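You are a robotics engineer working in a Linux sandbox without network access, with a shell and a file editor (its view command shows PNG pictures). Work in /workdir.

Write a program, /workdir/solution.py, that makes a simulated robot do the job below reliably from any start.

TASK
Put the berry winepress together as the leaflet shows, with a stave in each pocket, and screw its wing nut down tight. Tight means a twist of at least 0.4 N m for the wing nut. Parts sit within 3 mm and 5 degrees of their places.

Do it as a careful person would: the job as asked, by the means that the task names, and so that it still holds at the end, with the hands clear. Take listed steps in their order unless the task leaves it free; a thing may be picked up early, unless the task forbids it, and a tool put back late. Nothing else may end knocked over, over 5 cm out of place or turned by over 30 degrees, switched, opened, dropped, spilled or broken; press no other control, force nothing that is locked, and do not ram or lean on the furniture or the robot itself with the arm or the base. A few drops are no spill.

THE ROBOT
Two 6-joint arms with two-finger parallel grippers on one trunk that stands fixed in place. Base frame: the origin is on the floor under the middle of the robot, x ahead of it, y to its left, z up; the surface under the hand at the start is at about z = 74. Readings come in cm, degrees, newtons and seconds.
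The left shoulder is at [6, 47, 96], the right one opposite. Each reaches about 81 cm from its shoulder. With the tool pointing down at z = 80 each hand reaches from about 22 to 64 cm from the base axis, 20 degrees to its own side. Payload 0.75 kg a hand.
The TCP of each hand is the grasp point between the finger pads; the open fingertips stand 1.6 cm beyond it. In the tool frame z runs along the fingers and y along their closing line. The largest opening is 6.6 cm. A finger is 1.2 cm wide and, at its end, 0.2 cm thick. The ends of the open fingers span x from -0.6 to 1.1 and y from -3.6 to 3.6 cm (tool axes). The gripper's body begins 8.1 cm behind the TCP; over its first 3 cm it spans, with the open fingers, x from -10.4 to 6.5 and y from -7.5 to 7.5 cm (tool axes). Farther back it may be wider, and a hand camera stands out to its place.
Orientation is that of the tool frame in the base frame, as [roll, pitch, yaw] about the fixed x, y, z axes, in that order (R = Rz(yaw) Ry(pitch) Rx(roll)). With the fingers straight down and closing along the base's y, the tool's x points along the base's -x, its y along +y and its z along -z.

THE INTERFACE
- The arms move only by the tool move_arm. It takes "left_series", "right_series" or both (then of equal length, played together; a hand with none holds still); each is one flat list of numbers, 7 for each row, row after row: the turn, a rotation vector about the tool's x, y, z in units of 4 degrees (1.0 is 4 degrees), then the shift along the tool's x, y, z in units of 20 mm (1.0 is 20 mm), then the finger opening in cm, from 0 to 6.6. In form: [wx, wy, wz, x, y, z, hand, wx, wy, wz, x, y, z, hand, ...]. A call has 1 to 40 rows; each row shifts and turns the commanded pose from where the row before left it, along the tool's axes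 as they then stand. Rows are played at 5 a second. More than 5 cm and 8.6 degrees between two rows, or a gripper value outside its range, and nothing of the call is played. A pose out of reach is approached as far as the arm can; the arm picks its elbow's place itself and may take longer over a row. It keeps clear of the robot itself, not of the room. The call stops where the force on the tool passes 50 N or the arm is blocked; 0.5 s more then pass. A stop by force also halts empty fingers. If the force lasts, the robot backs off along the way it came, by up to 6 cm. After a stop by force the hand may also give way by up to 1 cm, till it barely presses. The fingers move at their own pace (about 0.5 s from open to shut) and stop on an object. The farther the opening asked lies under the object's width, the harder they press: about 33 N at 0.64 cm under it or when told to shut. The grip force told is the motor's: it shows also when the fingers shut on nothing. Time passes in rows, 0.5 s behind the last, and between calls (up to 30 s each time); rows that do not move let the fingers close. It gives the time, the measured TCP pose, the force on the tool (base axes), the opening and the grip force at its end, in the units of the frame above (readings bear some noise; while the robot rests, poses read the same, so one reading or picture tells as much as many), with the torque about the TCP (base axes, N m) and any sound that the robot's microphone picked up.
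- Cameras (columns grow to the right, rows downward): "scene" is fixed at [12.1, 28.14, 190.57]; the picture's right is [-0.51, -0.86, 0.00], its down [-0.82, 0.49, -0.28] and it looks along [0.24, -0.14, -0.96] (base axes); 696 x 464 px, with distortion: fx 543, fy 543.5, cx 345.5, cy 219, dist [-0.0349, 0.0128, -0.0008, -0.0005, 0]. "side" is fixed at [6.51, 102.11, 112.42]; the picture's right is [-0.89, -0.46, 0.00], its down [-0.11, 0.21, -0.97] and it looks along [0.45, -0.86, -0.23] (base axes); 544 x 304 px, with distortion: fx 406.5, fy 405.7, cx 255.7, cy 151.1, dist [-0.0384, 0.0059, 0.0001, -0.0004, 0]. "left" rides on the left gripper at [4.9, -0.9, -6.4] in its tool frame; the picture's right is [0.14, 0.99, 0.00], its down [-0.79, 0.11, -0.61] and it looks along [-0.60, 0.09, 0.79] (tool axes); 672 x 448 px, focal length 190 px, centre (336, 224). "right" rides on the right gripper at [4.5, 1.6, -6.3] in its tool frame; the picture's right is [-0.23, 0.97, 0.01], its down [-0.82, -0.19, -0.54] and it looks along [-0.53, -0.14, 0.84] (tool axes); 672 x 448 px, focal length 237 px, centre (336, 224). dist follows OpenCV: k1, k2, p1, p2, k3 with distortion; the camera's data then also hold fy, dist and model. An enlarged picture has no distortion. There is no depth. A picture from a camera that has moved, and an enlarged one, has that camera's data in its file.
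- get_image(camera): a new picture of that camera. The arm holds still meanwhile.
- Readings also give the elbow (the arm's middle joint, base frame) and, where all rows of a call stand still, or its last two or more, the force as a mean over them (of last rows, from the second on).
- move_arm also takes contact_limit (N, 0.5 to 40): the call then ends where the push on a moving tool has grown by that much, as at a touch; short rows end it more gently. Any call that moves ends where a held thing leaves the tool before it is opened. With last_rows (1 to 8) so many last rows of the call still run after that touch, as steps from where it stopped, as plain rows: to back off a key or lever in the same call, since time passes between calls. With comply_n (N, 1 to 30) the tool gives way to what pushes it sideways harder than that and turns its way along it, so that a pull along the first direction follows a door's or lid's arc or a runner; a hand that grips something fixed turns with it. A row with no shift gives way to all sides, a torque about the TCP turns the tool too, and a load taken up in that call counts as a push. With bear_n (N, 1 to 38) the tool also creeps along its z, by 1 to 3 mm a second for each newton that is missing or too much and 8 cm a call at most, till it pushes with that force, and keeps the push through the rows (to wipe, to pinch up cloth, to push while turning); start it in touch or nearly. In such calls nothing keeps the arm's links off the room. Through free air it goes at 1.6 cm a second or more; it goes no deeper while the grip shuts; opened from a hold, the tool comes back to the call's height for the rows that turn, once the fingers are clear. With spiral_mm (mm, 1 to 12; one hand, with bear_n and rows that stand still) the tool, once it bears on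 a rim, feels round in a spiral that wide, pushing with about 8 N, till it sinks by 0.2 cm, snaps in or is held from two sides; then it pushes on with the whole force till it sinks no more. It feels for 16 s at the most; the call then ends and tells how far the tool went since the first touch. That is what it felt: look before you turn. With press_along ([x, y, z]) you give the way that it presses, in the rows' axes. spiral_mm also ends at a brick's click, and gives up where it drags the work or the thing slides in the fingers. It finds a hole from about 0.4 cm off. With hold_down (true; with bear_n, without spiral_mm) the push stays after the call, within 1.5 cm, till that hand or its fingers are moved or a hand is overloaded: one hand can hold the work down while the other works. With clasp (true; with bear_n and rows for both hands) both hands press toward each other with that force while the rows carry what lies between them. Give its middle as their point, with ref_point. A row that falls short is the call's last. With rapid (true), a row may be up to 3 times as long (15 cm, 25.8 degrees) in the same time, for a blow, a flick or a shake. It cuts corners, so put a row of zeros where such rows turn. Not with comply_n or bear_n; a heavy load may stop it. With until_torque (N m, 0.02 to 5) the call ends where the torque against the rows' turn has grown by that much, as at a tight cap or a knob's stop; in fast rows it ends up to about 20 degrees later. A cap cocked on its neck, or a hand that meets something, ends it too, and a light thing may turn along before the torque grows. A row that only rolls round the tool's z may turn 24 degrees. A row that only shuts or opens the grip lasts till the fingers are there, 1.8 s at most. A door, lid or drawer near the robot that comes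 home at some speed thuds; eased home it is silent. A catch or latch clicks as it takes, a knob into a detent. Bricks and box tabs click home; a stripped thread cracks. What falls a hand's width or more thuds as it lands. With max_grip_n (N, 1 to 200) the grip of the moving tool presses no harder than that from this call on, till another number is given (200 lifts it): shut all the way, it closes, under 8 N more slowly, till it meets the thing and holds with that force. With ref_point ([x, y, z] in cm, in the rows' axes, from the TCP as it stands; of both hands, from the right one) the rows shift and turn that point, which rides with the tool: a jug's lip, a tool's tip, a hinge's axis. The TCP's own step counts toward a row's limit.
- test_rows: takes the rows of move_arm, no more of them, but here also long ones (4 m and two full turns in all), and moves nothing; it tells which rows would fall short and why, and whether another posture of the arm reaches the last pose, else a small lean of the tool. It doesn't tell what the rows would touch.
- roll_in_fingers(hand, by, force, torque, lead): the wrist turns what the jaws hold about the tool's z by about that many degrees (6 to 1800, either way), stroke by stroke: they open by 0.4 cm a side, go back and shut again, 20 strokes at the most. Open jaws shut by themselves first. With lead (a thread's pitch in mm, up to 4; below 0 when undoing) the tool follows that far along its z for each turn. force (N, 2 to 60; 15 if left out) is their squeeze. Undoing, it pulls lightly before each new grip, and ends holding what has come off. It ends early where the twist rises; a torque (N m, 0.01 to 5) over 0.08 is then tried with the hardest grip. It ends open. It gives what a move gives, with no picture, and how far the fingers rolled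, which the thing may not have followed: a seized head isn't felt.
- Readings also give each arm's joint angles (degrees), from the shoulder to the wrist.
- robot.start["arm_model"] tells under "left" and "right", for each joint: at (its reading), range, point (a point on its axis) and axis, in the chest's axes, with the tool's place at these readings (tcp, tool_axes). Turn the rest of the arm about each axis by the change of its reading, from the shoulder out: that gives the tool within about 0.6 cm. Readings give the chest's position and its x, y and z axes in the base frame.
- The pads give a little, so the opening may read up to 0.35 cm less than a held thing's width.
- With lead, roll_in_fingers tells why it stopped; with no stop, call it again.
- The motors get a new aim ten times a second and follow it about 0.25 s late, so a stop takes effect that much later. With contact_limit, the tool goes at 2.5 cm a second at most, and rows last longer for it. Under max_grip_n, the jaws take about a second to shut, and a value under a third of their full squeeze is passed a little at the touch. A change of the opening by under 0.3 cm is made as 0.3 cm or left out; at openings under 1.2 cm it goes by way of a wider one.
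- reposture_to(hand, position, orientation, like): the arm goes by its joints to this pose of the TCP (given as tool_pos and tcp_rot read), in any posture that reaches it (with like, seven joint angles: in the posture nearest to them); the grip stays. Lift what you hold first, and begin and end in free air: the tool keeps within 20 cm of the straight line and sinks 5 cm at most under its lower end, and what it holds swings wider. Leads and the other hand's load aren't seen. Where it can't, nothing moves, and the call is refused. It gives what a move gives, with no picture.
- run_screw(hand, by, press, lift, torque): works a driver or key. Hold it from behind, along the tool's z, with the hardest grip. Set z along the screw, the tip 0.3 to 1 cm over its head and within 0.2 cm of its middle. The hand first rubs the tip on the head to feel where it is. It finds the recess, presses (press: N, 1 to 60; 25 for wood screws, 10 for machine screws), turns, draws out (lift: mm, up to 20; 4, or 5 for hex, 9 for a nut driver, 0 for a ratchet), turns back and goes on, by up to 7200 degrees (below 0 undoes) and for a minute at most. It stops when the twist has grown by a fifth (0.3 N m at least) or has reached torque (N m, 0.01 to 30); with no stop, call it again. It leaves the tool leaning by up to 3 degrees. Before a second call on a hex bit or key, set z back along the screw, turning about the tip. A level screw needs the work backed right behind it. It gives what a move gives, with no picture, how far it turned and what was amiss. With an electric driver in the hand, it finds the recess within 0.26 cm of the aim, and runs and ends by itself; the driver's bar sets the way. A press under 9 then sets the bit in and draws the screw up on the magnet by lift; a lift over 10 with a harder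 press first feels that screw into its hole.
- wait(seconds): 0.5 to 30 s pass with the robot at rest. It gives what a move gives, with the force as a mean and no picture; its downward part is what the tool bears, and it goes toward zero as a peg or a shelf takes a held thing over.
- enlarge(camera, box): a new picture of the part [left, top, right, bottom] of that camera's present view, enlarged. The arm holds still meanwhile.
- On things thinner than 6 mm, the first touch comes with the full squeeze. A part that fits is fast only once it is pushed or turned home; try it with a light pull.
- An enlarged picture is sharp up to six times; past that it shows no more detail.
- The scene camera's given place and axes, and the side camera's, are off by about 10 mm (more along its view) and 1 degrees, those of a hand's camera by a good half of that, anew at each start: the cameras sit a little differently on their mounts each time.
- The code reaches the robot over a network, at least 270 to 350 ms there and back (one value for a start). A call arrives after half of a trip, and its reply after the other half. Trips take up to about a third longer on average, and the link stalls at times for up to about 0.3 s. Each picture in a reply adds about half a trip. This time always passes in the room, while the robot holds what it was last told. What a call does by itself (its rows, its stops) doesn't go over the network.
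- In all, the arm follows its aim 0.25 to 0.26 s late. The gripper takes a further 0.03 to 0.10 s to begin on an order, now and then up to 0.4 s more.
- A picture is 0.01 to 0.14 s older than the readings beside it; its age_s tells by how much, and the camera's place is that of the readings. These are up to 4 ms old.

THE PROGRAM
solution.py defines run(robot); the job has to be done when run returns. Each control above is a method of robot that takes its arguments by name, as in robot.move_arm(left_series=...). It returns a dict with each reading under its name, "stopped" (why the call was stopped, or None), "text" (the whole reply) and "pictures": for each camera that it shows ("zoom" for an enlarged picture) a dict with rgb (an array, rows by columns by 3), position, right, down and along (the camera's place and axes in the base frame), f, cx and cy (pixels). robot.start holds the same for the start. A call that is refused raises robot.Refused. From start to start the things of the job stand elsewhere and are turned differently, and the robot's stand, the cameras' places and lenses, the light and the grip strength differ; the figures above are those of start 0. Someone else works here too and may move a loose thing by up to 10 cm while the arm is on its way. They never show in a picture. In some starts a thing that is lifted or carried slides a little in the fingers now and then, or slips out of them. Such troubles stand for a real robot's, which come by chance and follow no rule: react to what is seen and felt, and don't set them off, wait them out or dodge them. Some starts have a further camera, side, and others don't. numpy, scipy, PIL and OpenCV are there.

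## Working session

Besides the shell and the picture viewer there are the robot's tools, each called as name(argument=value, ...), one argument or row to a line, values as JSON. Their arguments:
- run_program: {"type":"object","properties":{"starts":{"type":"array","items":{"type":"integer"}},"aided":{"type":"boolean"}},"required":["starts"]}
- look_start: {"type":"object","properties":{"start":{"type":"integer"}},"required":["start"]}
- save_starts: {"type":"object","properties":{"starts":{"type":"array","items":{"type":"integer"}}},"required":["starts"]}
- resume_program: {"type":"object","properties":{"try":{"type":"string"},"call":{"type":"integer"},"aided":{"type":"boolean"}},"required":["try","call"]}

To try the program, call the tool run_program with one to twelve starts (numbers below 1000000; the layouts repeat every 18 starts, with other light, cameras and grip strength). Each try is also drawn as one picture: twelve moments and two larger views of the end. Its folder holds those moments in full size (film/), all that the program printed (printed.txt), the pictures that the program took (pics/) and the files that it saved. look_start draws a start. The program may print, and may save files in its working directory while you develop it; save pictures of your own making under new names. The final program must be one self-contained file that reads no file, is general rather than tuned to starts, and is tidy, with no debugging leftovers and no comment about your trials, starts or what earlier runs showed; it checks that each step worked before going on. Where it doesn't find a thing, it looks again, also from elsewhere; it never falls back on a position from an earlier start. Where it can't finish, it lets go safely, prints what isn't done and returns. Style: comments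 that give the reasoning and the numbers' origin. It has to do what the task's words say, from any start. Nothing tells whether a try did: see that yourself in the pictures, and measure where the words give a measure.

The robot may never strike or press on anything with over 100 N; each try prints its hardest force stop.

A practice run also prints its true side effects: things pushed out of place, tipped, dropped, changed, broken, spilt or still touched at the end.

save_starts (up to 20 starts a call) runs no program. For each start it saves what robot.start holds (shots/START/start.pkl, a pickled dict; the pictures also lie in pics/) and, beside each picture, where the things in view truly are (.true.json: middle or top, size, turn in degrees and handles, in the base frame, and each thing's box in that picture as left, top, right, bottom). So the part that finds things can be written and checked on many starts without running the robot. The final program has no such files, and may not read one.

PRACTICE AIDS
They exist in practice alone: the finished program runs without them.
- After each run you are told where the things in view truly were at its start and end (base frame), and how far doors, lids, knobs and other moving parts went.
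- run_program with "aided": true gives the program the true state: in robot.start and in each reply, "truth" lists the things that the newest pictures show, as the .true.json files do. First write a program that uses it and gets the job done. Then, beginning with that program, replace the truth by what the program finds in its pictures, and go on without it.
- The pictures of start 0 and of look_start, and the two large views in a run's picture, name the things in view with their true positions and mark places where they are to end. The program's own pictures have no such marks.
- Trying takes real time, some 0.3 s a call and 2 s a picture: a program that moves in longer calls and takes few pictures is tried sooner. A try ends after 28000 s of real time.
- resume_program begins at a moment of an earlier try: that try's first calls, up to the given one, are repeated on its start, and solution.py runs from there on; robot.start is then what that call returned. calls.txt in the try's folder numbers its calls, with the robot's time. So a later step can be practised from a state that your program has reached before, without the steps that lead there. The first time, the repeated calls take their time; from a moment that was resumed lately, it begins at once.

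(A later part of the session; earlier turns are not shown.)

```bash
cd /workdir && cat src/40_vision.py src/45_search.py src/50_kinematics.py
```

```text
# --------------------------------------------------------------------------
# Vision: a body's pose is fitted so that its edges meet those of a picture.
# --------------------------------------------------------------------------

# Brightness, red against green, and yellow against blue.  The hues count more
# than brightness because shadows change only the latter.
OPPONENT = np.array([[0.2, 0.2, 0.2], [1.0, -1.0, 0.0], [0.4, 0.4, -0.8]])


def tones(rgb):
    """Colours in percent on a log scale, where a step is the same in any light."""
    return (120 * np.log(np.asarray(rgb, np.float32) + 35) @ OPPONENT.T).astype(np.float32)


class View:
    """A picture without distortion, the pose of the camera that took it and, for
    a hand camera, the arm's joint angles."""

    def __init__(self, picture, T, q=None):
        self.rgb, self.T, self.q = picture["rgb"], T, q
        self.f, self.middle = picture["f"], np.array([picture["cx"], picture["cy"]]) - 0.5
        self.size = np.array(self.rgb.shape[1::-1])
        self.colour = tones(self.rgb)
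        self.blurs = {}

    def blurred(self, sigma):
        if sigma not in self.blurs:
            self.blurs[sigma] = cv2.GaussianBlur(self.colour, (0, 0), sigma)
        return self.blurs[sigma]

    def project(self, points):
        x = (points - self.T[:3, 3]) @ self.T[:3, :3]
        return x[..., :2] / np.maximum(x[..., 2:], 1e-3) * self.f + self.middle

    def rays(self, pixels):
        x = (pixels - self.middle) / self.f
        return np.concatenate([x, np.ones_like(x[..., :1])], -1) @ self.T[:3, :3].T

    def shows(self, pixels, border=3):
        return ((pixels > border) & (pixels < self.size - 1 - border)).all(-1)

    def sample(self, image, pixels):
        pixels = pixels.astype(np.float32)
        return cv2.remap(image, pixels[..., 0], pixels[..., 1], cv2.INTER_LINEAR, borderMode=cv2.BORDER_REPLICATE)


class Outline:
    """The edge points of a body that a view should show: place on the body,
    pixel, normal in the picture, and the step in colour along that normal."""

    def __init__(self, view, body, T, others, most=700):
        eye = view.T[:3, 3]
        things = [(body, T)] + list(others)
        local, tangents = body.edges(apply(inv(T), eye))
        points = apply(T, local)
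        keep = np.flatnonzero(view.shows(view.project(points)))
        keep = thinned(keep, 4 * most)
        rays = points[keep] - eye
        keep = keep[cast(things, eye, rays)[0] > 1 - 0.03 / norm(rays)]
        pixels = view.project(points[keep])
        along = unit(view.project(points[keep] + 0.01 * tangents[keep] @ T[:3, :3].T) - pixels)
        normals = along[:, ::-1] * [1, -1]
        sides = cast(things, eye, view.rays(np.vstack([pixels + 1.5 * normals, pixels - 1.5 * normals])))[1]
        steps = tones(sides[:len(keep)]) - tones(sides[len(keep):])
        clear = thinned(np.flatnonzero(norm(steps) > 13), most)     # fainter steps drown in the grain
        self.local, self.pixels, self.normals = local[keep[clear]], pixels[clear], normals[clear]
        self.steps = steps[clear]

    def __len__(self):
        return len(self.pixels)

    def response(self, change):
        """How well changes in colour (points by candidates by 3) match the expected
        steps, from 0 to 1.  Half of the expected step counts nearly in full,
        since the exposure is not known."""
        along = (change * unit(self.steps)[:, None]).sum(-1)
        likeness = np.clip(along / (norm(change) + 1e-6), 0, 1)
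        return np.tanh(np.maximum(along, 0) / (0.4 * norm(self.steps)[:, None] + 2)) * likeness ** 2, along

    def offsets(self, view, reach):
        """Distance in pixels along each normal to the best edge within reach, and its worth."""
        pace = max(1.0, reach / 8)
        sigma = 0.8 * pace
        k = np.arange(-np.ceil(reach / pace) - 2, np.ceil(reach / pace) + 3) * pace
        profile = view.sample(view.blurred(sigma), self.pixels[:, None] + k[:, None] * self.normals[:, None])
        worth, slope = self.response(1.6 * (profile[:, 2:] - profile[:, :-2]))
        before, here, after, k = slope[:, :-2], slope[:, 1:-1], slope[:, 2:], k[2:-2]
        worth = np.where((here >= before) & (here > after), worth[:, 1:-1], 0)
        best = np.arange(len(self)), (worth * np.exp(-0.5 * (k / reach) ** 2)).argmax(1)
        bend = np.minimum(before[best] - 2 * here[best] + after[best], -1e-6)
        return k[best[1]] + pace * np.clip(0.5 * (before[best] - after[best]) / bend, -0.5, 0.5), worth[best]


def thinned(index, most):
    return index if len(index) <= most else index[np.linspace(0, len(index) - 1, most).astype(int)]


class Fit:
    """A fitted pose T.  score is the share of the expected edges that were found,
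    count their number, spread the standard deviation of shift and turn in the
    body's axes."""

    def __init__(self, T, score=0.0, count=0, covariance=np.eye(6)):
        self.T, self.score, self.count, self.covariance = T, score, count, covariance
        self.spread = np.sqrt(np.diag(covariance))


def refine(views, body, T, slack, others=(), reaches=(12, 8, 5, 3, 2, 2), prior=None):
    """Gauss-Newton fit of a body's pose, from wide to narrow edge search.  slack
    gives how far the pose may lie from the prior (T if there is none): six
    standard deviations in the body's axes, or a matrix whose columns are the
    motions of one standard deviation each."""
    slack = np.diag(slack) if np.ndim(slack) == 1 else slack
    stiffness = np.linalg.inv(slack @ slack.T + 1e-12 * np.eye(6))
    prior = T if prior is None else prior
    for reach in reaches:
        rows, gaps, worths = [], [], []
        for view in views:
            outline = Outline(view, body, T, others, 700 if reach < 4 else 350)
            if len(outline) == 0:
                continue
            gap, worth = outline.offsets(view, reach)
            eye = view.T[:3, 3]
            depth = (apply(T, outline.local) - eye) @ view.T[:3, 2]
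            skew = (outline.normals * (outline.pixels - view.middle)).sum(1)
            pull = np.c_[outline.normals * view.f, -skew] / depth[:, None] @ view.T[:3, :3].T @ T[:3, :3]
            rows.append(np.c_[pull, np.cross(outline.local, pull)])
            gaps.append(gap)
            worths.append(worth)
        if sum(map(len, gaps)) < 12:
            return Fit(T)
        J, gap, worth = np.vstack(rows), np.concatenate(gaps), np.concatenate(worths)
        off, x = untwist(inv(prior) @ T), np.zeros(6)
        for width in (0.6, 0.4, 0.3, 0.25):
            # Neighbouring points err alike, so a point counts as if it erred by the whole reach.
            w = worth / (1 + ((gap - J @ x) / (width * reach)) ** 2) ** 2 / reach ** 2
            H = J.T @ (J * w[:, None]) + stiffness
            x = np.linalg.solve(H, J.T @ (w * gap) - stiffness @ off)
        T = T @ twist(x)
    found = (np.abs(gap - J @ x) < 1.5) & (worth > 0.3)
    return Fit(T, found.mean(), len(found), np.linalg.inv(H))


def sweep(view, body, T, span, others=(), steps=14):
    """The best of a grid of shifts of up to span cm across the line of sight,
    as (worth, shifted pose)."""
    outline = Outline(view, body, T, others, 200)
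    if len(outline) < 12:
        return 0.0, T
    sight = apply(T, outline.local.mean(0)) - view.T[:3, 3]
    across = np.linalg.svd(sight[None])[2][1:]
    grid = np.mgrid[-steps:steps + 1, -steps:steps + 1].reshape(2, -1).T / steps
    grid = grid[norm(grid) <= 1.05]
    shifts = span * grid @ across
    pixels = view.project(apply(T, outline.local)[:, None] + shifts)
    pace = max(round(0.6 * span / steps * view.f / (sight @ view.T[:3, 2])), 1)
    image, side = view.blurred(0.8 * pace), pace * outline.normals[:, None]
    worth = outline.response(1.6 * (view.sample(image, pixels + side) - view.sample(image, pixels - side)))[0]
    worth = (worth * view.shows(pixels)).mean(0) * (1 - 0.1 * norm(grid) ** 2)
    return worth.max(), shifted(T, shifts[worth.argmax()])


def about(F, slack):
    """The slack of a body that may move by slack in the frame F (given in the body's frame)."""
    R, p = F[:3, :3], F[:3, 3]
    return np.block([[R, np.cross(p, R.T).T], [np.zeros((3, 3)), R]]) * slack
# --------------------------------------------------------------------------
# Search: a picture is laid flat on the table and compared with drawings of
# the wanted part.
# --------------------------------------------------------------------------

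AREA = np.array([[16.0, -72.0], [92.0, 72.0]])     # from the robot's stand to beyond the arms' reach


def widened(mask, cells):
    return cv2.dilate(mask.astype(np.uint8), np.ones((2 * cells + 1, 2 * cells + 1))) > 0


class Chart:
    """A view resampled on the table's plane, white-balanced on the table's green."""

    STEP = 0.3      # cm; about a pixel of the scene camera

    def __init__(self, view, table, known=()):
        self.eye = view.T[:3, 3]
        x, y = np.meshgrid(*(np.arange(a, b, self.STEP) for a, b in AREA.T), indexing="ij")
        self.places = np.stack([x, y, table + 0 * x], -1)
        pixels = view.project(self.places)
        rgb, shown = view.sample(view.rgb, pixels).astype(np.float32), view.shows(pixels, 0)
        greenness = (rgb[shown] @ [-0.6, 1, -0.4]) / (rgb[shown].sum(1) + 60)
        rgb *= GREEN / np.median(rgb[shown][greenness >= np.quantile(greenness, 0.6)], axis=0)
        rgb[~shown] = GREEN
        self.rgb, self.looks = rgb, self.features(rgb)
        self.bare = shown & (self.looks[..., 0] < 0.25)
        # Known things are painted over with table, so that they neither look like a part nor spoil its likeness.
        covered = np.isfinite(cast(known, self.eye, self.places.reshape(-1, 3) - self.eye)[0]).reshape(x.shape)
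        self.looks[widened(covered, 2)] = 0

    @staticmethod
    def features(rgb):
        """Whether a colour is other than the table's (0 to 0.5), and how its hue differs.
        Shadows darken the table, so of brightness only a rise counts.  Shadows
        and grain stay under 0.1, and the dullest parts reach 0.2."""
        looks = np.log((rgb + 10) / (np.array(GREEN) + 10)) @ OPPONENT.T
        looks[..., 0] = 0.5 * np.clip(looks[..., 0], 0, 0.3)
        looks = np.tanh(1.5 * looks)
        looks[..., 0] = np.clip(4 * (norm(looks) - 0.1), 0, 0.5)
        return cv2.GaussianBlur(looks.astype(np.float32), (0, 0), 0.8)

    def candidates(self, body, rests, count):
        """The likeliest poses of a body that lies in one of the given poses, shifted over the table."""
        n = int((body.radius + 3) / self.STEP)
        offsets = np.pad(np.mgrid[-n:n + 1, -n:n + 1].reshape(2, -1).T * self.STEP, ((0, 0), (0, 1)))
        padded = np.pad(self.looks, ((n, n), (n, n), (0, 0)), mode="edge")
        misfit = np.zeros((len(rests),) + self.looks.shape[:2])
        size = int((self.eye[2] - self.places[0, 0, 2]) / 3 / self.STEP)    # within 20 degrees, one drawing serves
        for i, j, k in product(range(0, misfit.shape[1], size), range(0, misfit.shape[2], size), range(len(rests))):
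            middle = self.places[i:i + size, j:j + size].mean((0, 1))
            distance, colours = cast([(body, shifted(rests[k], middle))], self.eye, middle + offsets - self.eye)
            drawing = self.features(colours.reshape(2 * n + 1, -1, 3))
            # The part and 1 cm of table round it are compared; farther out there may be neighbours.
            mask = widened(np.isfinite(distance).reshape(2 * n + 1, -1), 3).astype(np.uint8)
            patch = padded[i:i + size + 2 * n, j:j + size + 2 * n]
            misfit[k, i:i + size, j:j + size] = (
                cv2.matchTemplate(patch, drawing, cv2.TM_SQDIFF, mask=mask) / (drawing ** 2).sum())
        best, poses = misfit.min(0), []
        while len(poses) < count and best.min() < 0.95:      # bare table misfits by 1
            at = np.unravel_index(best.argmin(), best.shape)
            poses.append(shifted(rests[misfit[:, at[0], at[1]].argmin()], self.places[at]))
            trace("candidate", best.min())
            best[norm(self.places - self.places[at]) < np.clip(body.radius, 2.5, 10)] = 1
        return poses

    def leaflet(self):
        """The leaflet's pose: its front edge is where a long white strip lies behind bare table."""
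        white = (self.rgb > 1.35 * np.array(GREEN)).all(-1)
        offsets = np.moveaxis(np.mgrid[-90:91, -90:91], 0, -1) * self.STEP
        yaws, scores = np.arange(-45, 46, 2) * DEG, []
        for yaw in yaws:
            x, y = np.moveaxis(offsets @ rot_z(yaw)[:2, :2], -1, 0)
            card = (np.abs(x - 1.5) < 1.5) & (np.abs(y) < 21)
            ends = (np.abs(x - 1.5) < 1.5) & (np.abs(y) < 25) & ~card
            front = (np.abs(x + 1.5) < 1.5) & (np.abs(y) < 21)
            shares = [cv2.filter2D(where.astype(np.float32), -1, zone / zone.sum(), borderType=cv2.BORDER_CONSTANT)
                      for where, zone in ((white, card), (self.bare, front), (~white, ends))]
            scores.append(shares[0] * shares[1] * (0.8 + 0.2 * shares[2]))
        k, i, j = np.unravel_index(np.argmax(scores), np.shape(scores))
        trace("leaflet", np.max(scores))
        return pose(rot_z(yaws[k]), self.places[i, j]) if np.max(scores) > 0.35 else None
# --------------------------------------------------------------------------
# Kinematics.  The lengths and ranges are those of robot.start["arm_model"];
# the angles are counted about z, y, y, z, y, z from an upright arm.
# --------------------------------------------------------------------------

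SHOULDERS = {"left": np.array([6.0, 47.0, 96.0]), "right": np.array([6.0, -47.0, 96.0])}
UPPER_ARM, FOREARM, HAND = np.array([6.0, 0.0, 30.0]), 30.0, 20.0
JOINT_AXES = (2, 1, 1, 2, 1, 2)
STRAIGHT = np.arctan2(UPPER_ARM[0], UPPER_ARM[2])       # the elbow's angle in a stretched arm

# The postures that are used.  They leave room for the lead that the soft joints
# need, and keep off the straight elbow and wrist, where a pose no longer tells
# the joints' angles.
LOWEST = np.array([-110, -60, 26, -150, 14, -168]) * DEG
HIGHEST = np.array([110, 67, 160, 150, 118, 168]) * DEG


def links(q):
    """The pose of the link behind each joint, and last the TCP's, from the shoulder."""
    steps = (0 * UP, 0 * UP, UPPER_ARM, FOREARM * UP, 0 * UP, 0 * UP)
    poses = [np.eye(4)]
    for joint, (axis, step) in enumerate(zip(JOINT_AXES, steps)):
        poses.append(poses[-1] @ pose(rot_about(axis, q[..., joint]), step))
    return poses[1:] + [poses[-1] @ pose(p=HAND * UP)]


def forward(q):
    return links(q)[-1]


def inverse(T):
    """The joint angles for a TCP pose given from the shoulder, with the elbow up.
    Out of reach, the elbow comes out straight."""
    wrist = T[..., :3, 3] - HAND * T[..., :3, 2]
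    upper = norm(UPPER_ARM)
    bend = np.arccos(np.clip((norm(wrist) ** 2 - upper ** 2 - FOREARM ** 2) / (2 * upper * FOREARM), -1, 1))
    waist = bearing(wrist)
    pitch = np.arctan2(norm(wrist[..., :2]), wrist[..., 2])
    pitch = pitch - np.arctan2(FOREARM * np.sin(bend), upper + FOREARM * np.cos(bend))
    M = rot_y(-pitch - bend) @ rot_z(-waist) @ T[..., :3, :3]
    return np.stack([waist, pitch - STRAIGHT, bend + STRAIGHT, bearing(M[..., 2]), lean_of(M),
                     np.arctan2(M[..., 2, 1], -M[..., 2, 0])], -1)


def leeway(q):
    """How far a posture lies inside the postures that are used; below 0 outside."""
    return np.minimum(q - LOWEST, HIGHEST - q).min(-1)


def lead(q, side):
    """How far the commanded angles must lie from q for the joints to come to rest
    there.  side, from -1 to 1, tells which way each joint moved last.  Sag and
    friction grow with the lever of the hand's weight about the joint; the
    factors (degrees, and degrees per cm) are fitted to readings in free air."""
    poses = links(q)
    weight = apply(poses[-1], -HAND / 2 * UP)
    lever = np.array([T[:3, axis] @ np.cross(weight - T[:3, 3], UP) for T, axis in zip(poses, JOINT_AXES)])
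    sag = lever * [0, 0.028, 0.013, 0.05, 0.02, 0]
    friction = np.abs(lever) * [0, 0.011, 0.008, 0.02, 0, 0] + [0.14, 0.45, 0.15, 0.07, 0.16, 0.12]
    return (sag + side * friction) * DEG
```

```bash
cd /workdir && cat src/55_arm.py src/60_world.py
```

```text
# --------------------------------------------------------------------------
# The robot: its readings, its cameras and its two arms.
# --------------------------------------------------------------------------

WIDE = 6.6          # the largest opening
TIP = 1.6           # the fingertips stand this far beyond the TCP


class Trouble(Exception):
    """A step did not work."""


def camera_pose(picture):
    u, _, v = np.linalg.svd(np.stack([picture["right"], picture["down"], picture["along"]], 1))
    return pose(u @ v, picture["position"])


class Link:
    """The robot with its newest readings."""

    def __init__(self, robot):
        self.robot, self.reading = robot, robot.start

    def call(self, control, **arguments):
        try:
            self.reading = getattr(self.robot, control)(**arguments)
        except self.robot.Refused as refusal:
            raise Trouble(f"{control} was refused: {refusal}")
        trace("call", control, arguments, self.reading)
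        return self.reading

    def picture(self, camera, T, points=None):
        """A picture of the points by the camera at T, or of all that it sees.  It is
        always an enlarged one, as these have no distortion."""
        lens = self.robot.start["pictures"][camera]
        size = np.array(lens["rgb"].shape[1::-1])
        middle, half = size / 2, size / 2
        if points is not None:
            x = apply(inv(T), points)
            pixels = np.clip(x[:, :2] / np.maximum(x[:, 2:], 0.5) * lens["f"] + [lens["cx"], lens["cy"]], 0, size)
            half = half * max((np.ptp(pixels, axis=0) / size).max(), 1 / 6)     # sharp up to six times
            middle = np.clip((pixels.min(0) + pixels.max(0)) / 2, half, size - half)
        frame = np.r_[middle - half, middle + half].round().astype(int).tolist()
        reply = self.robot.enlarge(camera=camera, box=frame)
        trace("picture", camera, reply)
        return reply["pictures"]["zoom"]


class FixedCamera:
    """The scene camera.  Its given pose is corrected once the base is surveyed."""

    def __init__(self, link, name):
        self.link, self.name = link, name
        self.T = camera_pose(link.robot.start["pictures"][name])

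    def view(self, points=None):
        return View(self.link.picture(self.name, self.T, points), self.T)


class Hand:
    """The gripper's shape in the tool frame.  The fingers taper evenly from the
    body, whose spans are given, to their tips; all else is drawn generously."""

    def __init__(self, camera):
        def section(side, z):
            back = TIP - z
            return box((-0.6 - 0.28 * back, 0.9 + 0.24 * back), (0, side * (0.2 + 0.43 * back)), [z])

        stations = ((TIP, 0.0, 0.2), (0.0, -3.0, 0.4), (-3.0, -8.1, 0.8))
        self.fingers, points, sides = {}, [], []
        for side in (-1, 1):
            self.fingers[side] = Body(Block(np.vstack([section(side, TIP), section(side, -8.1)]), BLACK))
            for front, back, spacing in stations:
                points.append(skin(np.vstack([section(side, front), section(side, back)]), spacing))
                sides += [side] * len(points[-1])
        lens = camera + box(*[(-1.3, 1.3)] * 3)
        bulk = [box((-3.6, 3.6), (-7.8, 7.8), (-11, -7.8)), box((-4, 4), (-4.5, 4.5), (-24, -11)),
                box((-12.3, -4), (-3, 3), (-15, -8)), np.vstack([lens, lens + [-1, 0, -4]])]
        self.body = Body(*(Block(corners, BLACK) for corners in bulk))
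        self.shut = np.vstack(points + [skin(corners, 1.0) for corners in bulk])
        self.spread = np.outer(np.r_[sides, np.zeros(len(self.shut) - len(sides))], [0, 0.5, 0])

    def points(self, opening):
        return self.shut + opening * self.spread

    def bodies(self, T, opening):
        return [(self.body, T)] + [(f, T @ pose(p=(0, side * opening / 2, 0))) for side, f in self.fingers.items()]


class Arm:
    """An arm with its hand camera.  Poses are true ones, joint angles are as read;
    errors holds what lies between them: six offsets of the joints, then a twist
    of the camera on its mount and one of the shoulder."""

    def __init__(self, link, name):
        self.link, self.name, self.shoulder = link, name, SHOULDERS[name]
        self.mount = inv(self.read_pose()) @ camera_pose(link.robot.start["pictures"][name])
        self.hand = Hand(self.mount[:3, 3])
        self.errors = np.zeros(18)
        self.opening, self.load, self.hold = WIDE, None, None       # hold: the load's pose in the tool frame
        self.forget_command()

    def read_pose(self):
        roll, pitch, yaw = np.array(self.link.reading[self.name + "_tcp_rot"]) * DEG
        return pose(rot_z(yaw) @ rot_y(pitch) @ rot_x(roll), self.link.reading[self.name + "_tool_pos"])

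    def width(self):
        return self.link.reading[self.name + "_grip_width"]

    def joints(self, read_pose=None):
        return inverse(shifted(self.read_pose() if read_pose is None else read_pose, -self.shoulder))

    def tool(self, q=None):
        q = self.joints() if q is None else q
        return shifted(twist(self.errors[12:]) @ forward(q + self.errors[:6]), self.shoulder)

    def camera(self, q=None):
        return self.tool(q) @ twist(self.errors[6:12]) @ self.mount

    def posture(self, T):
        return inverse(inv(twist(self.errors[12:])) @ shifted(T, -self.shoulder)) - self.errors[:6]

    def points(self):
        """Points on the hand and its load, in the tool frame."""
        if self.load is None:
            return self.hand.points(self.opening)
        return np.vstack([self.hand.points(self.width()), apply(self.hold, self.load.points())])

    def view(self, points=None):
        picture = self.link.picture(self.name, self.camera(), points)
        q = self.joints(camera_pose(picture) @ inv(self.mount))
        return View(picture, self.camera(q), q)

    def forget_command(self):
        """Rows add to a commanded pose that is never told.  At the start and after a
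        stop, the reading is the best guess for it."""
        self.command, self.goal = self.read_pose(), self.joints()
        self.side, self.trim, self.anchored = np.zeros(6), np.zeros((2, 6)), False

    def anchor(self):
        """Makes the commanded pose known again.  For free air only."""
        self.forget_command()
        T = shifted(forward(self.goal + lead(self.goal, 0)), self.shoulder)
        angles = Rotation.from_matrix(T[:3, :3]).as_euler("xyz", degrees=True)
        self.link.call("reposture_to", hand=self.name, position=T[:3, 3].tolist(), orientation=angles.tolist())
        self.command, self.anchored = T, True

    def rows_to(self, T):
        """Rows from the commanded pose to T.  The robot rounds each to 0.01 cm and
        0.01 degrees; doing so here keeps the remainders from adding up."""
        rows = []
        for step in between(self.command, T, 2.1)[1:]:
            x = untwist(inv(self.command) @ step)
            shift, turn = x[:3].round(2), (x[3:] / DEG).round(2)
            self.command = self.command @ twist(np.r_[shift, turn * DEG])
            rows.append([*turn / 4, *shift / 2, self.opening])
        return rows

    def send(self, rows):
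        for first in range(0, len(rows), 40):
            series = np.ravel(rows[first:first + 40]).tolist()
            stopped = self.link.call("move_arm", **{self.name + "_series": series})["stopped"]
            if stopped:
                self.forget_command()
                raise Trouble(stopped)

    def follow(self, postures):
        """Moves through the postures, with the lead that friction and sag ask for."""
        rows, self.goal = [], self.joints()
        for q in postures:
            # A joint counts as turned round once it is to go back by 0.2 degrees, its scatter at rest.
            self.side, self.goal = np.clip(self.side + (q - self.goal) / (0.1 * DEG), -1, 1), q
            aim = q + lead(q, self.side) + self.trim[0] + self.side * self.trim[1]
            rows += self.rows_to(shifted(forward(aim), self.shoulder))
        self.send(rows + [[0] * 6 + [self.opening]])

    def line(self, T, step=1.0):
        """Moves straight to T, by step cm a row."""
        postures = self.posture(between(self.tool(self.goal), T, step)[1:])
        if leeway(postures).min() < min(leeway(self.goal), 0) - 4 * DEG:
            raise Trouble(f"the {self.name} arm does not reach")
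        self.follow(postures)

    def miss(self, T, point=(0, 0, 0)):
        """Where a point of the tool frame is, from where it would be with the tool at T."""
        return apply(self.tool(), point) - apply(T, point)

    def settle(self, T, point=(0, 0, 0), within=0.08):
        """Trims the aim in free air until the point is where T puts it.  A move ends
        with a scatter of about 0.08 cm, so this takes a few."""
        for _ in range(8):
            miss = self.miss(T, point)
            trace("miss", miss)
            if norm(miss * [1, 1, 0.5]) < within:
                break
            self.trim += 0.35 * (self.goal - self.joints()) * [np.ones(6), self.side]
            self.follow([self.goal])

    def fingers(self, opening):
        """Opens or shuts the fingers, and gives the width that they came to."""
        self.opening = float(np.clip(opening, 0, WIDE))
        self.send([[0] * 6 + [self.opening]] * 3)
        return self.width()
# --------------------------------------------------------------------------
# Obstacles.  The hands work from above, so a map of heights is enough.
# --------------------------------------------------------------------------

CELL = 0.1          # cm
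MAP_CORNER, MAP_CELLS = np.array([0.0, -80.0]), np.array([1100, 1600])


def cells_of(points):
    return np.clip(((points[..., :2] - MAP_CORNER) / CELL).astype(int), 0, MAP_CELLS - 1)


class Thing:
    """A body at the pose where it was last seen."""

    def __init__(self, name, body, T):
        self.name, self.body, self.T = name, body, T
        self.fitted, self.mapped_at, self.patch = False, None, None

    def points(self):
        """Points on it, and its origin, so that a ring counts as closed."""
        return np.vstack([self.body.points, np.zeros(3)])

    def heights(self):
        """The window of the map that it covers, and its heights there."""
        if self.mapped_at is not self.T:
            cells = cells_of(apply(self.T, self.body.points))
            window = tuple(slice(a, b + 1) for a, b in zip(cells.min(0), cells.max(0)))
            places = (np.moveaxis(np.mgrid[window], 0, -1) + 0.5) * CELL + MAP_CORNER
            eye = self.T[:3, 3] + 3000 * UP
            rays = np.pad(places.reshape(-1, 2) - eye[:2], ((0, 0), (0, 1)), constant_values=-3000)
            heights = eye[2] - 3000 * cast([(self.body, self.T)], eye, rays)[0]
            self.mapped_at, self.patch = self.T, (window, heights.reshape(places.shape[:2]))
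        return self.patch


class Relief:
    """The heights of the table, the things on it and the robot's stand, widened by a margin."""

    def __init__(self, things, table, margin):
        self.z = np.full(MAP_CELLS, table, np.float32)
        self.z[:round(18.5 / CELL)] = 87        # the stand's front edge and top, measured in pictures
        for thing in things:
            window, heights = thing.heights()
            self.z[window] = np.maximum(self.z[window], heights)
        self.z = cv2.dilate(self.z, np.ones([2 * round(margin / CELL) + 1] * 2))

    def depth(self, T, points):
        """How far points that ride on the poses T must rise to be clear; below 0 if they are."""
        points = apply(T, points)
        cells = cells_of(points)
        return (self.z[cells[..., 0], cells[..., 1]] - points[..., 2]).max(-1)
```

```bash
cd /workdir && cat src/65_bench.py src/70_plans.py
```

```text
# --------------------------------------------------------------------------
# The bench: what stands where, and how the arms get about.
# --------------------------------------------------------------------------

FOLDED = np.array([0, -55, 125, 0, 95, 0]) * DEG     # an arm drawn up over its shoulder, out of the pictures
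BERTH = 1.6         # the room that a travelling hand keeps; it strays 1 cm from its way at most

# A thing shows 60 to 90 % of its edges against the table, and half of them against
# other things; a wrong fit finds less than a quarter.
FOUND, SEEN = 0.45, 0.3


def surroundings(body, T, margin):
    """The corners of a box round a body, for a camera to frame."""
    return apply(T, box(*zip(body.points.min(0) - margin, body.points.max(0) + margin)))


class Bench:
    def __init__(self, robot):
        self.link = Link(robot)
        self.scene = FixedCamera(self.link, "scene")
        self.arms = [Arm(self.link, name) for name in SHOULDERS]
        self.scale, self.kit, self.table = 1.0, kit_bodies(1.0), 74.0       # until they are measured
        self.things, self.base, self.chart = [], None, None

    def add(self, name, T):
        self.things.append(Thing(name, self.kit[name], T))
        return self.things[-1]

    def named(self, name):
        return [thing for thing in self.things if thing.name == name]

    def other(self, arm):
        return self.arms[arm is self.arms[0]]

    def standing(self, *without):
        """The things whose place is known and that no hand holds."""
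        absent = [*without] + [arm.load for arm in self.arms]
        return [thing for thing in self.things if thing.T is not None and thing not in absent]

    def relief(self, margin, *without):
        return Relief(self.standing(*without), self.table, margin)

    def scenery(self, view, *without):
        """All that may hide a thing from a view, or lie behind it."""
        bodies = [(thing.body, thing.T) for thing in self.standing(*without)]
        for arm in self.arms:
            own = norm(arm.camera()[:3, 3] - view.T[:3, 3]) < 3
            bodies += arm.hand.bodies(arm.tool(), arm.width())[int(own):]
            if arm.load not in (None, *without):
                bodies.append((arm.load.body, arm.tool() @ arm.hold))
        return bodies

    def travel(self, arm, q, margin=BERTH):
        """Goes to a posture by the joints, over the lowest arch that keeps the margin from everything."""
        if norm(q - arm.goal) < 0.1 * DEG:
            return
        relief, points, ways = self.relief(margin), arm.points(), []
        for lift, tuck in ((0, 0), (5, 0), (10, 0), (15, 10), (20, 0), (30, 25), (35, 10), (50, 40), (70, 60)):
            ends = [np.clip(end + np.array([0, -lift, tuck, 0, 0, 0]) * DEG, LOWEST, HIGHEST) for end in (arm.goal, q)]
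            corners = [arm.goal, *ends, q]
            # 2.5 degrees of the big joints move the hand by 3 cm a row.
            way = np.vstack([np.linspace(a, b, int(norm((b - a) / DEG / [2.5, 2.5, 4, 8, 8, 8])) + 2)[1:]
                             for a, b in zip(corners, corners[1:])])
            depths = np.maximum(relief.depth(arm.tool(way), points) + margin, 0)
            ways.append((depths.sum(), way))
            if not depths.any():
                break
        crowding, way = min(ways, key=lambda w: w[0])
        trace("travel", arm, crowding, len(ways), len(way))
        if not arm.anchored:
            arm.anchor()
        arm.trim[:] = 0
        arm.follow(way)

    def fold(self):
        for arm in self.arms:
            self.travel(arm, FOLDED)

    # ---- finding things ----------------------------------------------------

    def lookouts(self):
        """The cameras to search with: the scene camera, then each hand's from two places high over the table."""
        self.fold()
        yield self.scene
        for arm, place in product(self.arms, ([28, 14, 112], [30, 42, 112])):
            self.travel(self.other(arm), FOLDED)
            place = place * np.sign(arm.shoulder)
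            heading = bearing(place - arm.shoulder) / 2
            self.travel(arm, arm.posture(pose(rot_z(heading) @ rot_y(165 * DEG), place)))
            arm.fingers(WIDE)
            yield arm

    def examine(self, camera, body, T, turns):
        """Fits a body that lies on the table near T to a close-up."""
        view = camera.view(surroundings(body, T, 2.5))
        others = self.scenery(view)
        middle = pose(p=apply(T, body.centre))
        starts = [sweep(view, body, middle @ pose(rot_z(a)) @ inv(middle) @ T, 1.8, others, 9) for a in turns]
        T = max(starts, key=lambda start: start[0])[1]
        fit = refine([view], body, T, about(inv(T) @ middle, [4, 4, 4, 0.01, 0.01, 0.2]), others)
        trace("fit", "examine", [view], body, fit, others)
        # One view tells the distance poorly, so the body goes along the line of sight to the table.
        eye, sight = view.T[:3, 3], apply(fit.T, body.centre) - view.T[:3, 3]
        place = eye + sight * (middle[2, 3] - eye[2]) / sight[2]
        fit.T = pose(rot_z(yaw_of(fit.T @ inv(T))), place) @ pose(T[:3, :3]) @ pose(p=-body.centre)
        return fit

    def search(self, name, body=None):
        """The pose of a thing that lies on the table and is none of the known ones, or None."""
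        body, best = body or self.kit[name], Fit(None)
        turns = np.arange(-90, 90, 10) if name == "hoop" else [0] if name in ROUND_PARTS else np.arange(-30, 31, 6)
        for camera in self.lookouts():
            view = camera.view()
            chart = Chart(view, self.table, self.scenery(view))
            for T in chart.candidates(body, rests(name, body), 6):
                best = max(best, self.examine(camera, body, T, np.multiply(turns, DEG)), key=lambda fit: fit.score)
                if best.score > FOUND + 0.1:
                    break
            if best.score > FOUND:
                break
        return best.T if best.score > SEEN else None

    def survey(self):
        """Finds everything.  A loose part that is not found now is searched again at its turn."""
        self.fold()
        leaflet = self.add("leaflet", Chart(self.scene.view(), self.table).leaflet())
        self.base = self.add("base", self.search("base"))
        if self.base.T is None:
            raise Trouble("the base of the press is not to be seen")
        self.calibrate()
        self.chart = Chart(self.scene.view(), self.table)
        leaflet.T = self.chart.leaflet()
        slots = slot_poses(self.scale)
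        for _ in range(2):
            rack = self.add("rack", self.search("rack", loaded_rack_body(self.scale, slots)))
            for slot in slots:
                self.add("stave", None if rack.T is None else rack.T @ slot)
        for name in LOOSE_PARTS:
            self.add(name, self.search(name))

    # ---- calibration -------------------------------------------------------

    def viewpoints(self, arm, count):
        """Postures, as unlike as can be, from which the hand's camera sees the base past the fingers."""
        spread = np.random.default_rng(0).uniform(-1, 1, (6, 30000))
        target = apply(self.base.T, DECK * UP)
        heading = bearing(target - arm.shoulder)
        R = rot_z(heading + 70 * DEG * spread[0]) @ rot_y((152 + 28 * spread[1]) * DEG) @ rot_z(np.pi * spread[2])
        # Every part is lower than the spindle; 5 cm above it leaves room for what the readings may err.
        T = pose(R, target + (spread[3:].T * [13, 16, 4] + [-9, 0, 22]) @ rot_z(heading).T)
        sight = (inv(T @ arm.mount) @ np.r_[target, 1])[:, :3]
        x, y = sight[:, :2].T / np.maximum(sight[:, 2], 1e-3)
        T = T[(leeway(arm.posture(T)) > 10 * DEG) & (np.abs(x) < 0.6) & (np.abs(y + 0.42) < 0.27)][:500]
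        points = arm.hand.points(WIDE)[::3]
        clear = (self.relief(7).depth(T, points) < -4) & (apply(T, points)[..., 2].min(1) > self.table + 19)
        postures = arm.posture(T[clear])
        unlike = norm((postures[:, None] - postures) / postures.std(0))
        chosen = [0]
        while len(chosen) < count:
            chosen.append(unlike[chosen].min(0).argmax())
        return sorted(postures[chosen], key=lambda q: q[5])

    def sight_base(self, arm):
        """The joint angles, and the base's pose in the frame of the hand's camera."""
        body = self.base.body
        view = arm.view(surroundings(body, self.base.T, 2))
        others = self.scenery(view, self.base)
        sight = self.base.T[:3, 3] - view.T[:3, 3]
        starts = [sweep(view, body, shifted(self.base.T, share * sight), 5.5, others, 17) for share in (-0.1, 0, 0.1)]
        T = max(starts, key=lambda start: start[0])[1]
        fit = refine([view], body, T, [1.5, 1.5, 1.5, 0.08, 0.08, 0.1], others, (20, 16, 12, 8, 8, 5, 5, 3, 2, 2))
        trace("fit", "calib", [view], body, fit, others)
        return (arm, view.q, inv(view.T) @ fit.T) if fit.score > FOUND else None

    def calibrate(self):
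        """The readings err by several degrees.  Views of the bolted base from many
        postures give the errors of both arms, the base's pose and the kit's size."""
        sightings = []
        for arm in self.arms:
            for q in self.viewpoints(arm, 12):
                self.travel(arm, q, 4)
                sightings.append(self.sight_base(arm))
            self.fold()
        sightings = [sighting for sighting in sightings if sighting]
        if any(sum(sighting[0] is arm for sighting in sightings) < 7 for arm in self.arms):
            raise Trouble("the hands' cameras do not make out the base")
        # What the errors may be: the offsets grow toward the light wrist, the mount is off by 0.6 cm and degrees.
        usual = np.tile(np.r_[0.01, 0.02, 0.02, 0.04, 0.04, 0.05, np.repeat([0.6, 0.01, 0.2, 0.005], 3)], 2)

        def misfit(x):
            self.arms[0].errors, self.arms[1].errors = x[5:].reshape(2, -1)
            deck = pose(rot_z(x[3]), x[:3] + DECK * UP)
            seen = [arm.camera(q) @ pose(T[:3, :3], x[4] * T[:3, 3]) @ pose(p=DECK * UP) for arm, q, T in sightings]
            gaps = untwist(inv(deck) @ seen) / np.repeat([0.02, 0.06 * DEG], 3)      # the scatter of a good view
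            return np.r_[(gaps / (1 + (norm(gaps)[:, None] / 6) ** 2) ** 0.25).ravel(), x[5:] / usual]

        x = least_squares(misfit, np.r_[self.base.T[:3, 3], yaw_of(self.base.T), 1, np.zeros(36)], x_scale="jac").x
        left_over = np.median(np.abs(misfit(x)[:-36]))
        trace("calibrated", x, left_over, len(sightings))
        if left_over > 3:
            raise Trouble("the views of the base do not agree")
        self.scale, self.table, self.base.T = x[4], x[2], pose(rot_z(x[3]), x[:3])
        self.kit = kit_bodies(self.scale)
        for thing in self.things:
            thing.body = self.kit[thing.name]
        self.scene.T = self.anchored(self.scene.view(surroundings(self.base.body, self.base.T, 4)), 5).T

    def anchored(self, view, span):
        """A view whose camera pose is corrected so that the base lies where it was surveyed."""
        body, T, others = self.base.body, self.base.T, self.scenery(view, self.base)
        slack = about(inv(T) @ view.T, np.repeat([span / 4, span / 250], 3))
        fit = refine([view], body, sweep(view, body, T, span, others)[1], slack, others, prior=T)
        trace("fit", "anchor", [view], body, fit, others)
        if fit.score > FOUND:
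            view.T = T @ inv(fit.T) @ view.T
        return view
# --------------------------------------------------------------------------
# Plans: which hand takes a part, and how.  An upright hand reaches only 60 cm,
# less than most of the work lies away, so the hands mostly lean.
# --------------------------------------------------------------------------

PAD = np.array([0.25, 0.0, 0.85])      # the middle of the fingers' last 1.5 cm, where they pinch


class Grasp:
    """A pinch over the point (x, y) of a part, with the fingertips down to the
    height z.  The hand points toward heading, tilt from the vertical, with its
    camera below it or, rolled, above.  T is the tool's pose in the part's frame."""

    def __init__(self, place, heading, tilt, rolled, width, gap, cost):
        R = rot_z(heading) @ rot_y(np.pi - tilt) @ rot_z(np.pi * rolled)
        lowest = ((box((-0.6, 0.9), [0], [TIP]) - PAD) @ R[2]).min()
        self.T = pose(R, place - lowest * UP) @ pose(p=-PAD)
        self.width, self.opening = width, min(width + 2 * gap, WIDE)
        self.release = min(width + 0.5, self.opening)
        # From above the hand, the camera sees less of what the fingers hold.
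        self.cost = cost + ((tilt - 25 * DEG) / (30 * DEG)) ** 2 + rolled * (0.5 + tilt / (12 * DEG))
        trace("grasp", self, (round(heading / DEG), round(tilt / DEG), rolled, round(width, 1)))


def grasps_for(name, s):
    """Each kind of pinch is: where, the hand's headings, the width, the room beside each finger, a cost."""
    kinds = {
        "drain disc": [((0, 0, 0.5), [0], 2.6, 0.8, 0)],
        "pressing plate": [((0, 0, 2.2), [0], 3.6, 0.8, 0)],
        "spacer block": [((0, 0, 1.0), [0], 5.2, 0.8, 0)],
        "thrust collar": [((0, 0, 0.24), [0], 3.2, 0.8, 0)],
        "wing nut": [((0, 0, 0.7), [0], 3.0, 0.8, 0)],
        "hoop": [((0, 5.8, 1.9), [0, 180], 0.5, 0.7, 0)],
        "stave": [((0, 0, 6.3), [0], STAVE_THICKNESS, 0.6, 0), ((0, 0, 6.7), [90], STAVE_WIDTH, 0.28, 1)],
    }[name]
    return [Grasp(s * np.array(place), heading * DEG, tilt * DEG, rolled, s * width, gap, cost)
            for place, headings, width, gap, cost in kinds
            for heading, tilt, rolled in product(headings, (0, 12, 24, 33, 41, 48, 54), (0, 1))]


def likenesses(name, T):
    """The poses in which a part looks the same as at T."""
    count = 24 if name in ROUND_PARTS else 2
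    return T @ pose(rot_z(np.arange(count) * 2 * np.pi / count))


def strain(q):
    """A cost that grows toward the limits of the postures.  Near the straight elbow
    there is no reach left for corrections, so that limit counts from farther off."""
    room = np.minimum(q - LOWEST, HIGHEST - q) / DEG
    cost = (np.exp(-np.maximum(room, 0) / [10, 4, 18, 15, 15, 8]) * [2, 2, 6, 2, 3, 2]).sum(-1)
    return np.where((room > [3, 1, 5, 5, 3, 4]).all(-1), cost + (q[..., 3] / 2) ** 2, np.inf)


class Access:
    """What it costs each arm, with each grasp, to serve a part at the best of some
    poses.  The hand has to reach lift cm above them too.  When putting down, it may
    let go up to fall cm early where the fingers have no room."""

    def __init__(self, arms, reliefs, grasps, poses, lift, fall=None):
        costs, falls = np.zeros((2, len(arms), len(grasps), len(poses)))
        tools = poses @ np.array([grasp.T for grasp in grasps])[:, None]
        for a, arm in enumerate(arms):
            costs[a] = np.maximum(strain(arm.posture(tools)), strain(arm.posture(shifted(tools, lift * UP))))
            for g, grasp in enumerate(grasps):
                k = np.flatnonzero(np.isfinite(costs[a, g]))
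                points = arm.hand.points(grasp.opening if fall is None else grasp.release)
                tight, roomy = (relief.depth(tools[g, k], points) + 0.1 for relief in reliefs)
                falls[a, g, k] = np.clip(roomy, 0, fall or 0)
                costs[a, g, k] += np.where(tight > (fall or 0), np.inf, 1.5 * (roomy > (fall or 0)) + falls[a, g, k])
        best = costs.argmin(-1)
        self.cost, self.pose = costs.min(-1), poses[best]
        self.fall = np.take_along_axis(falls, best[..., None], -1)[..., 0]


class Move:
    """The cheapest way to carry a part from one access to another in a single grasp."""

    def __init__(self, arms, grasps, source, target):
        costs = source.cost + target.cost + [grasp.cost for grasp in grasps]
        best = np.unravel_index(costs.argmin(), costs.shape)
        self.cost, self.arm, self.grasp = costs[best], arms[best[0]], grasps[best[1]]
        self.source, self.target, self.fall = source.pose[best], target.pose[best], target.fall[best]
```

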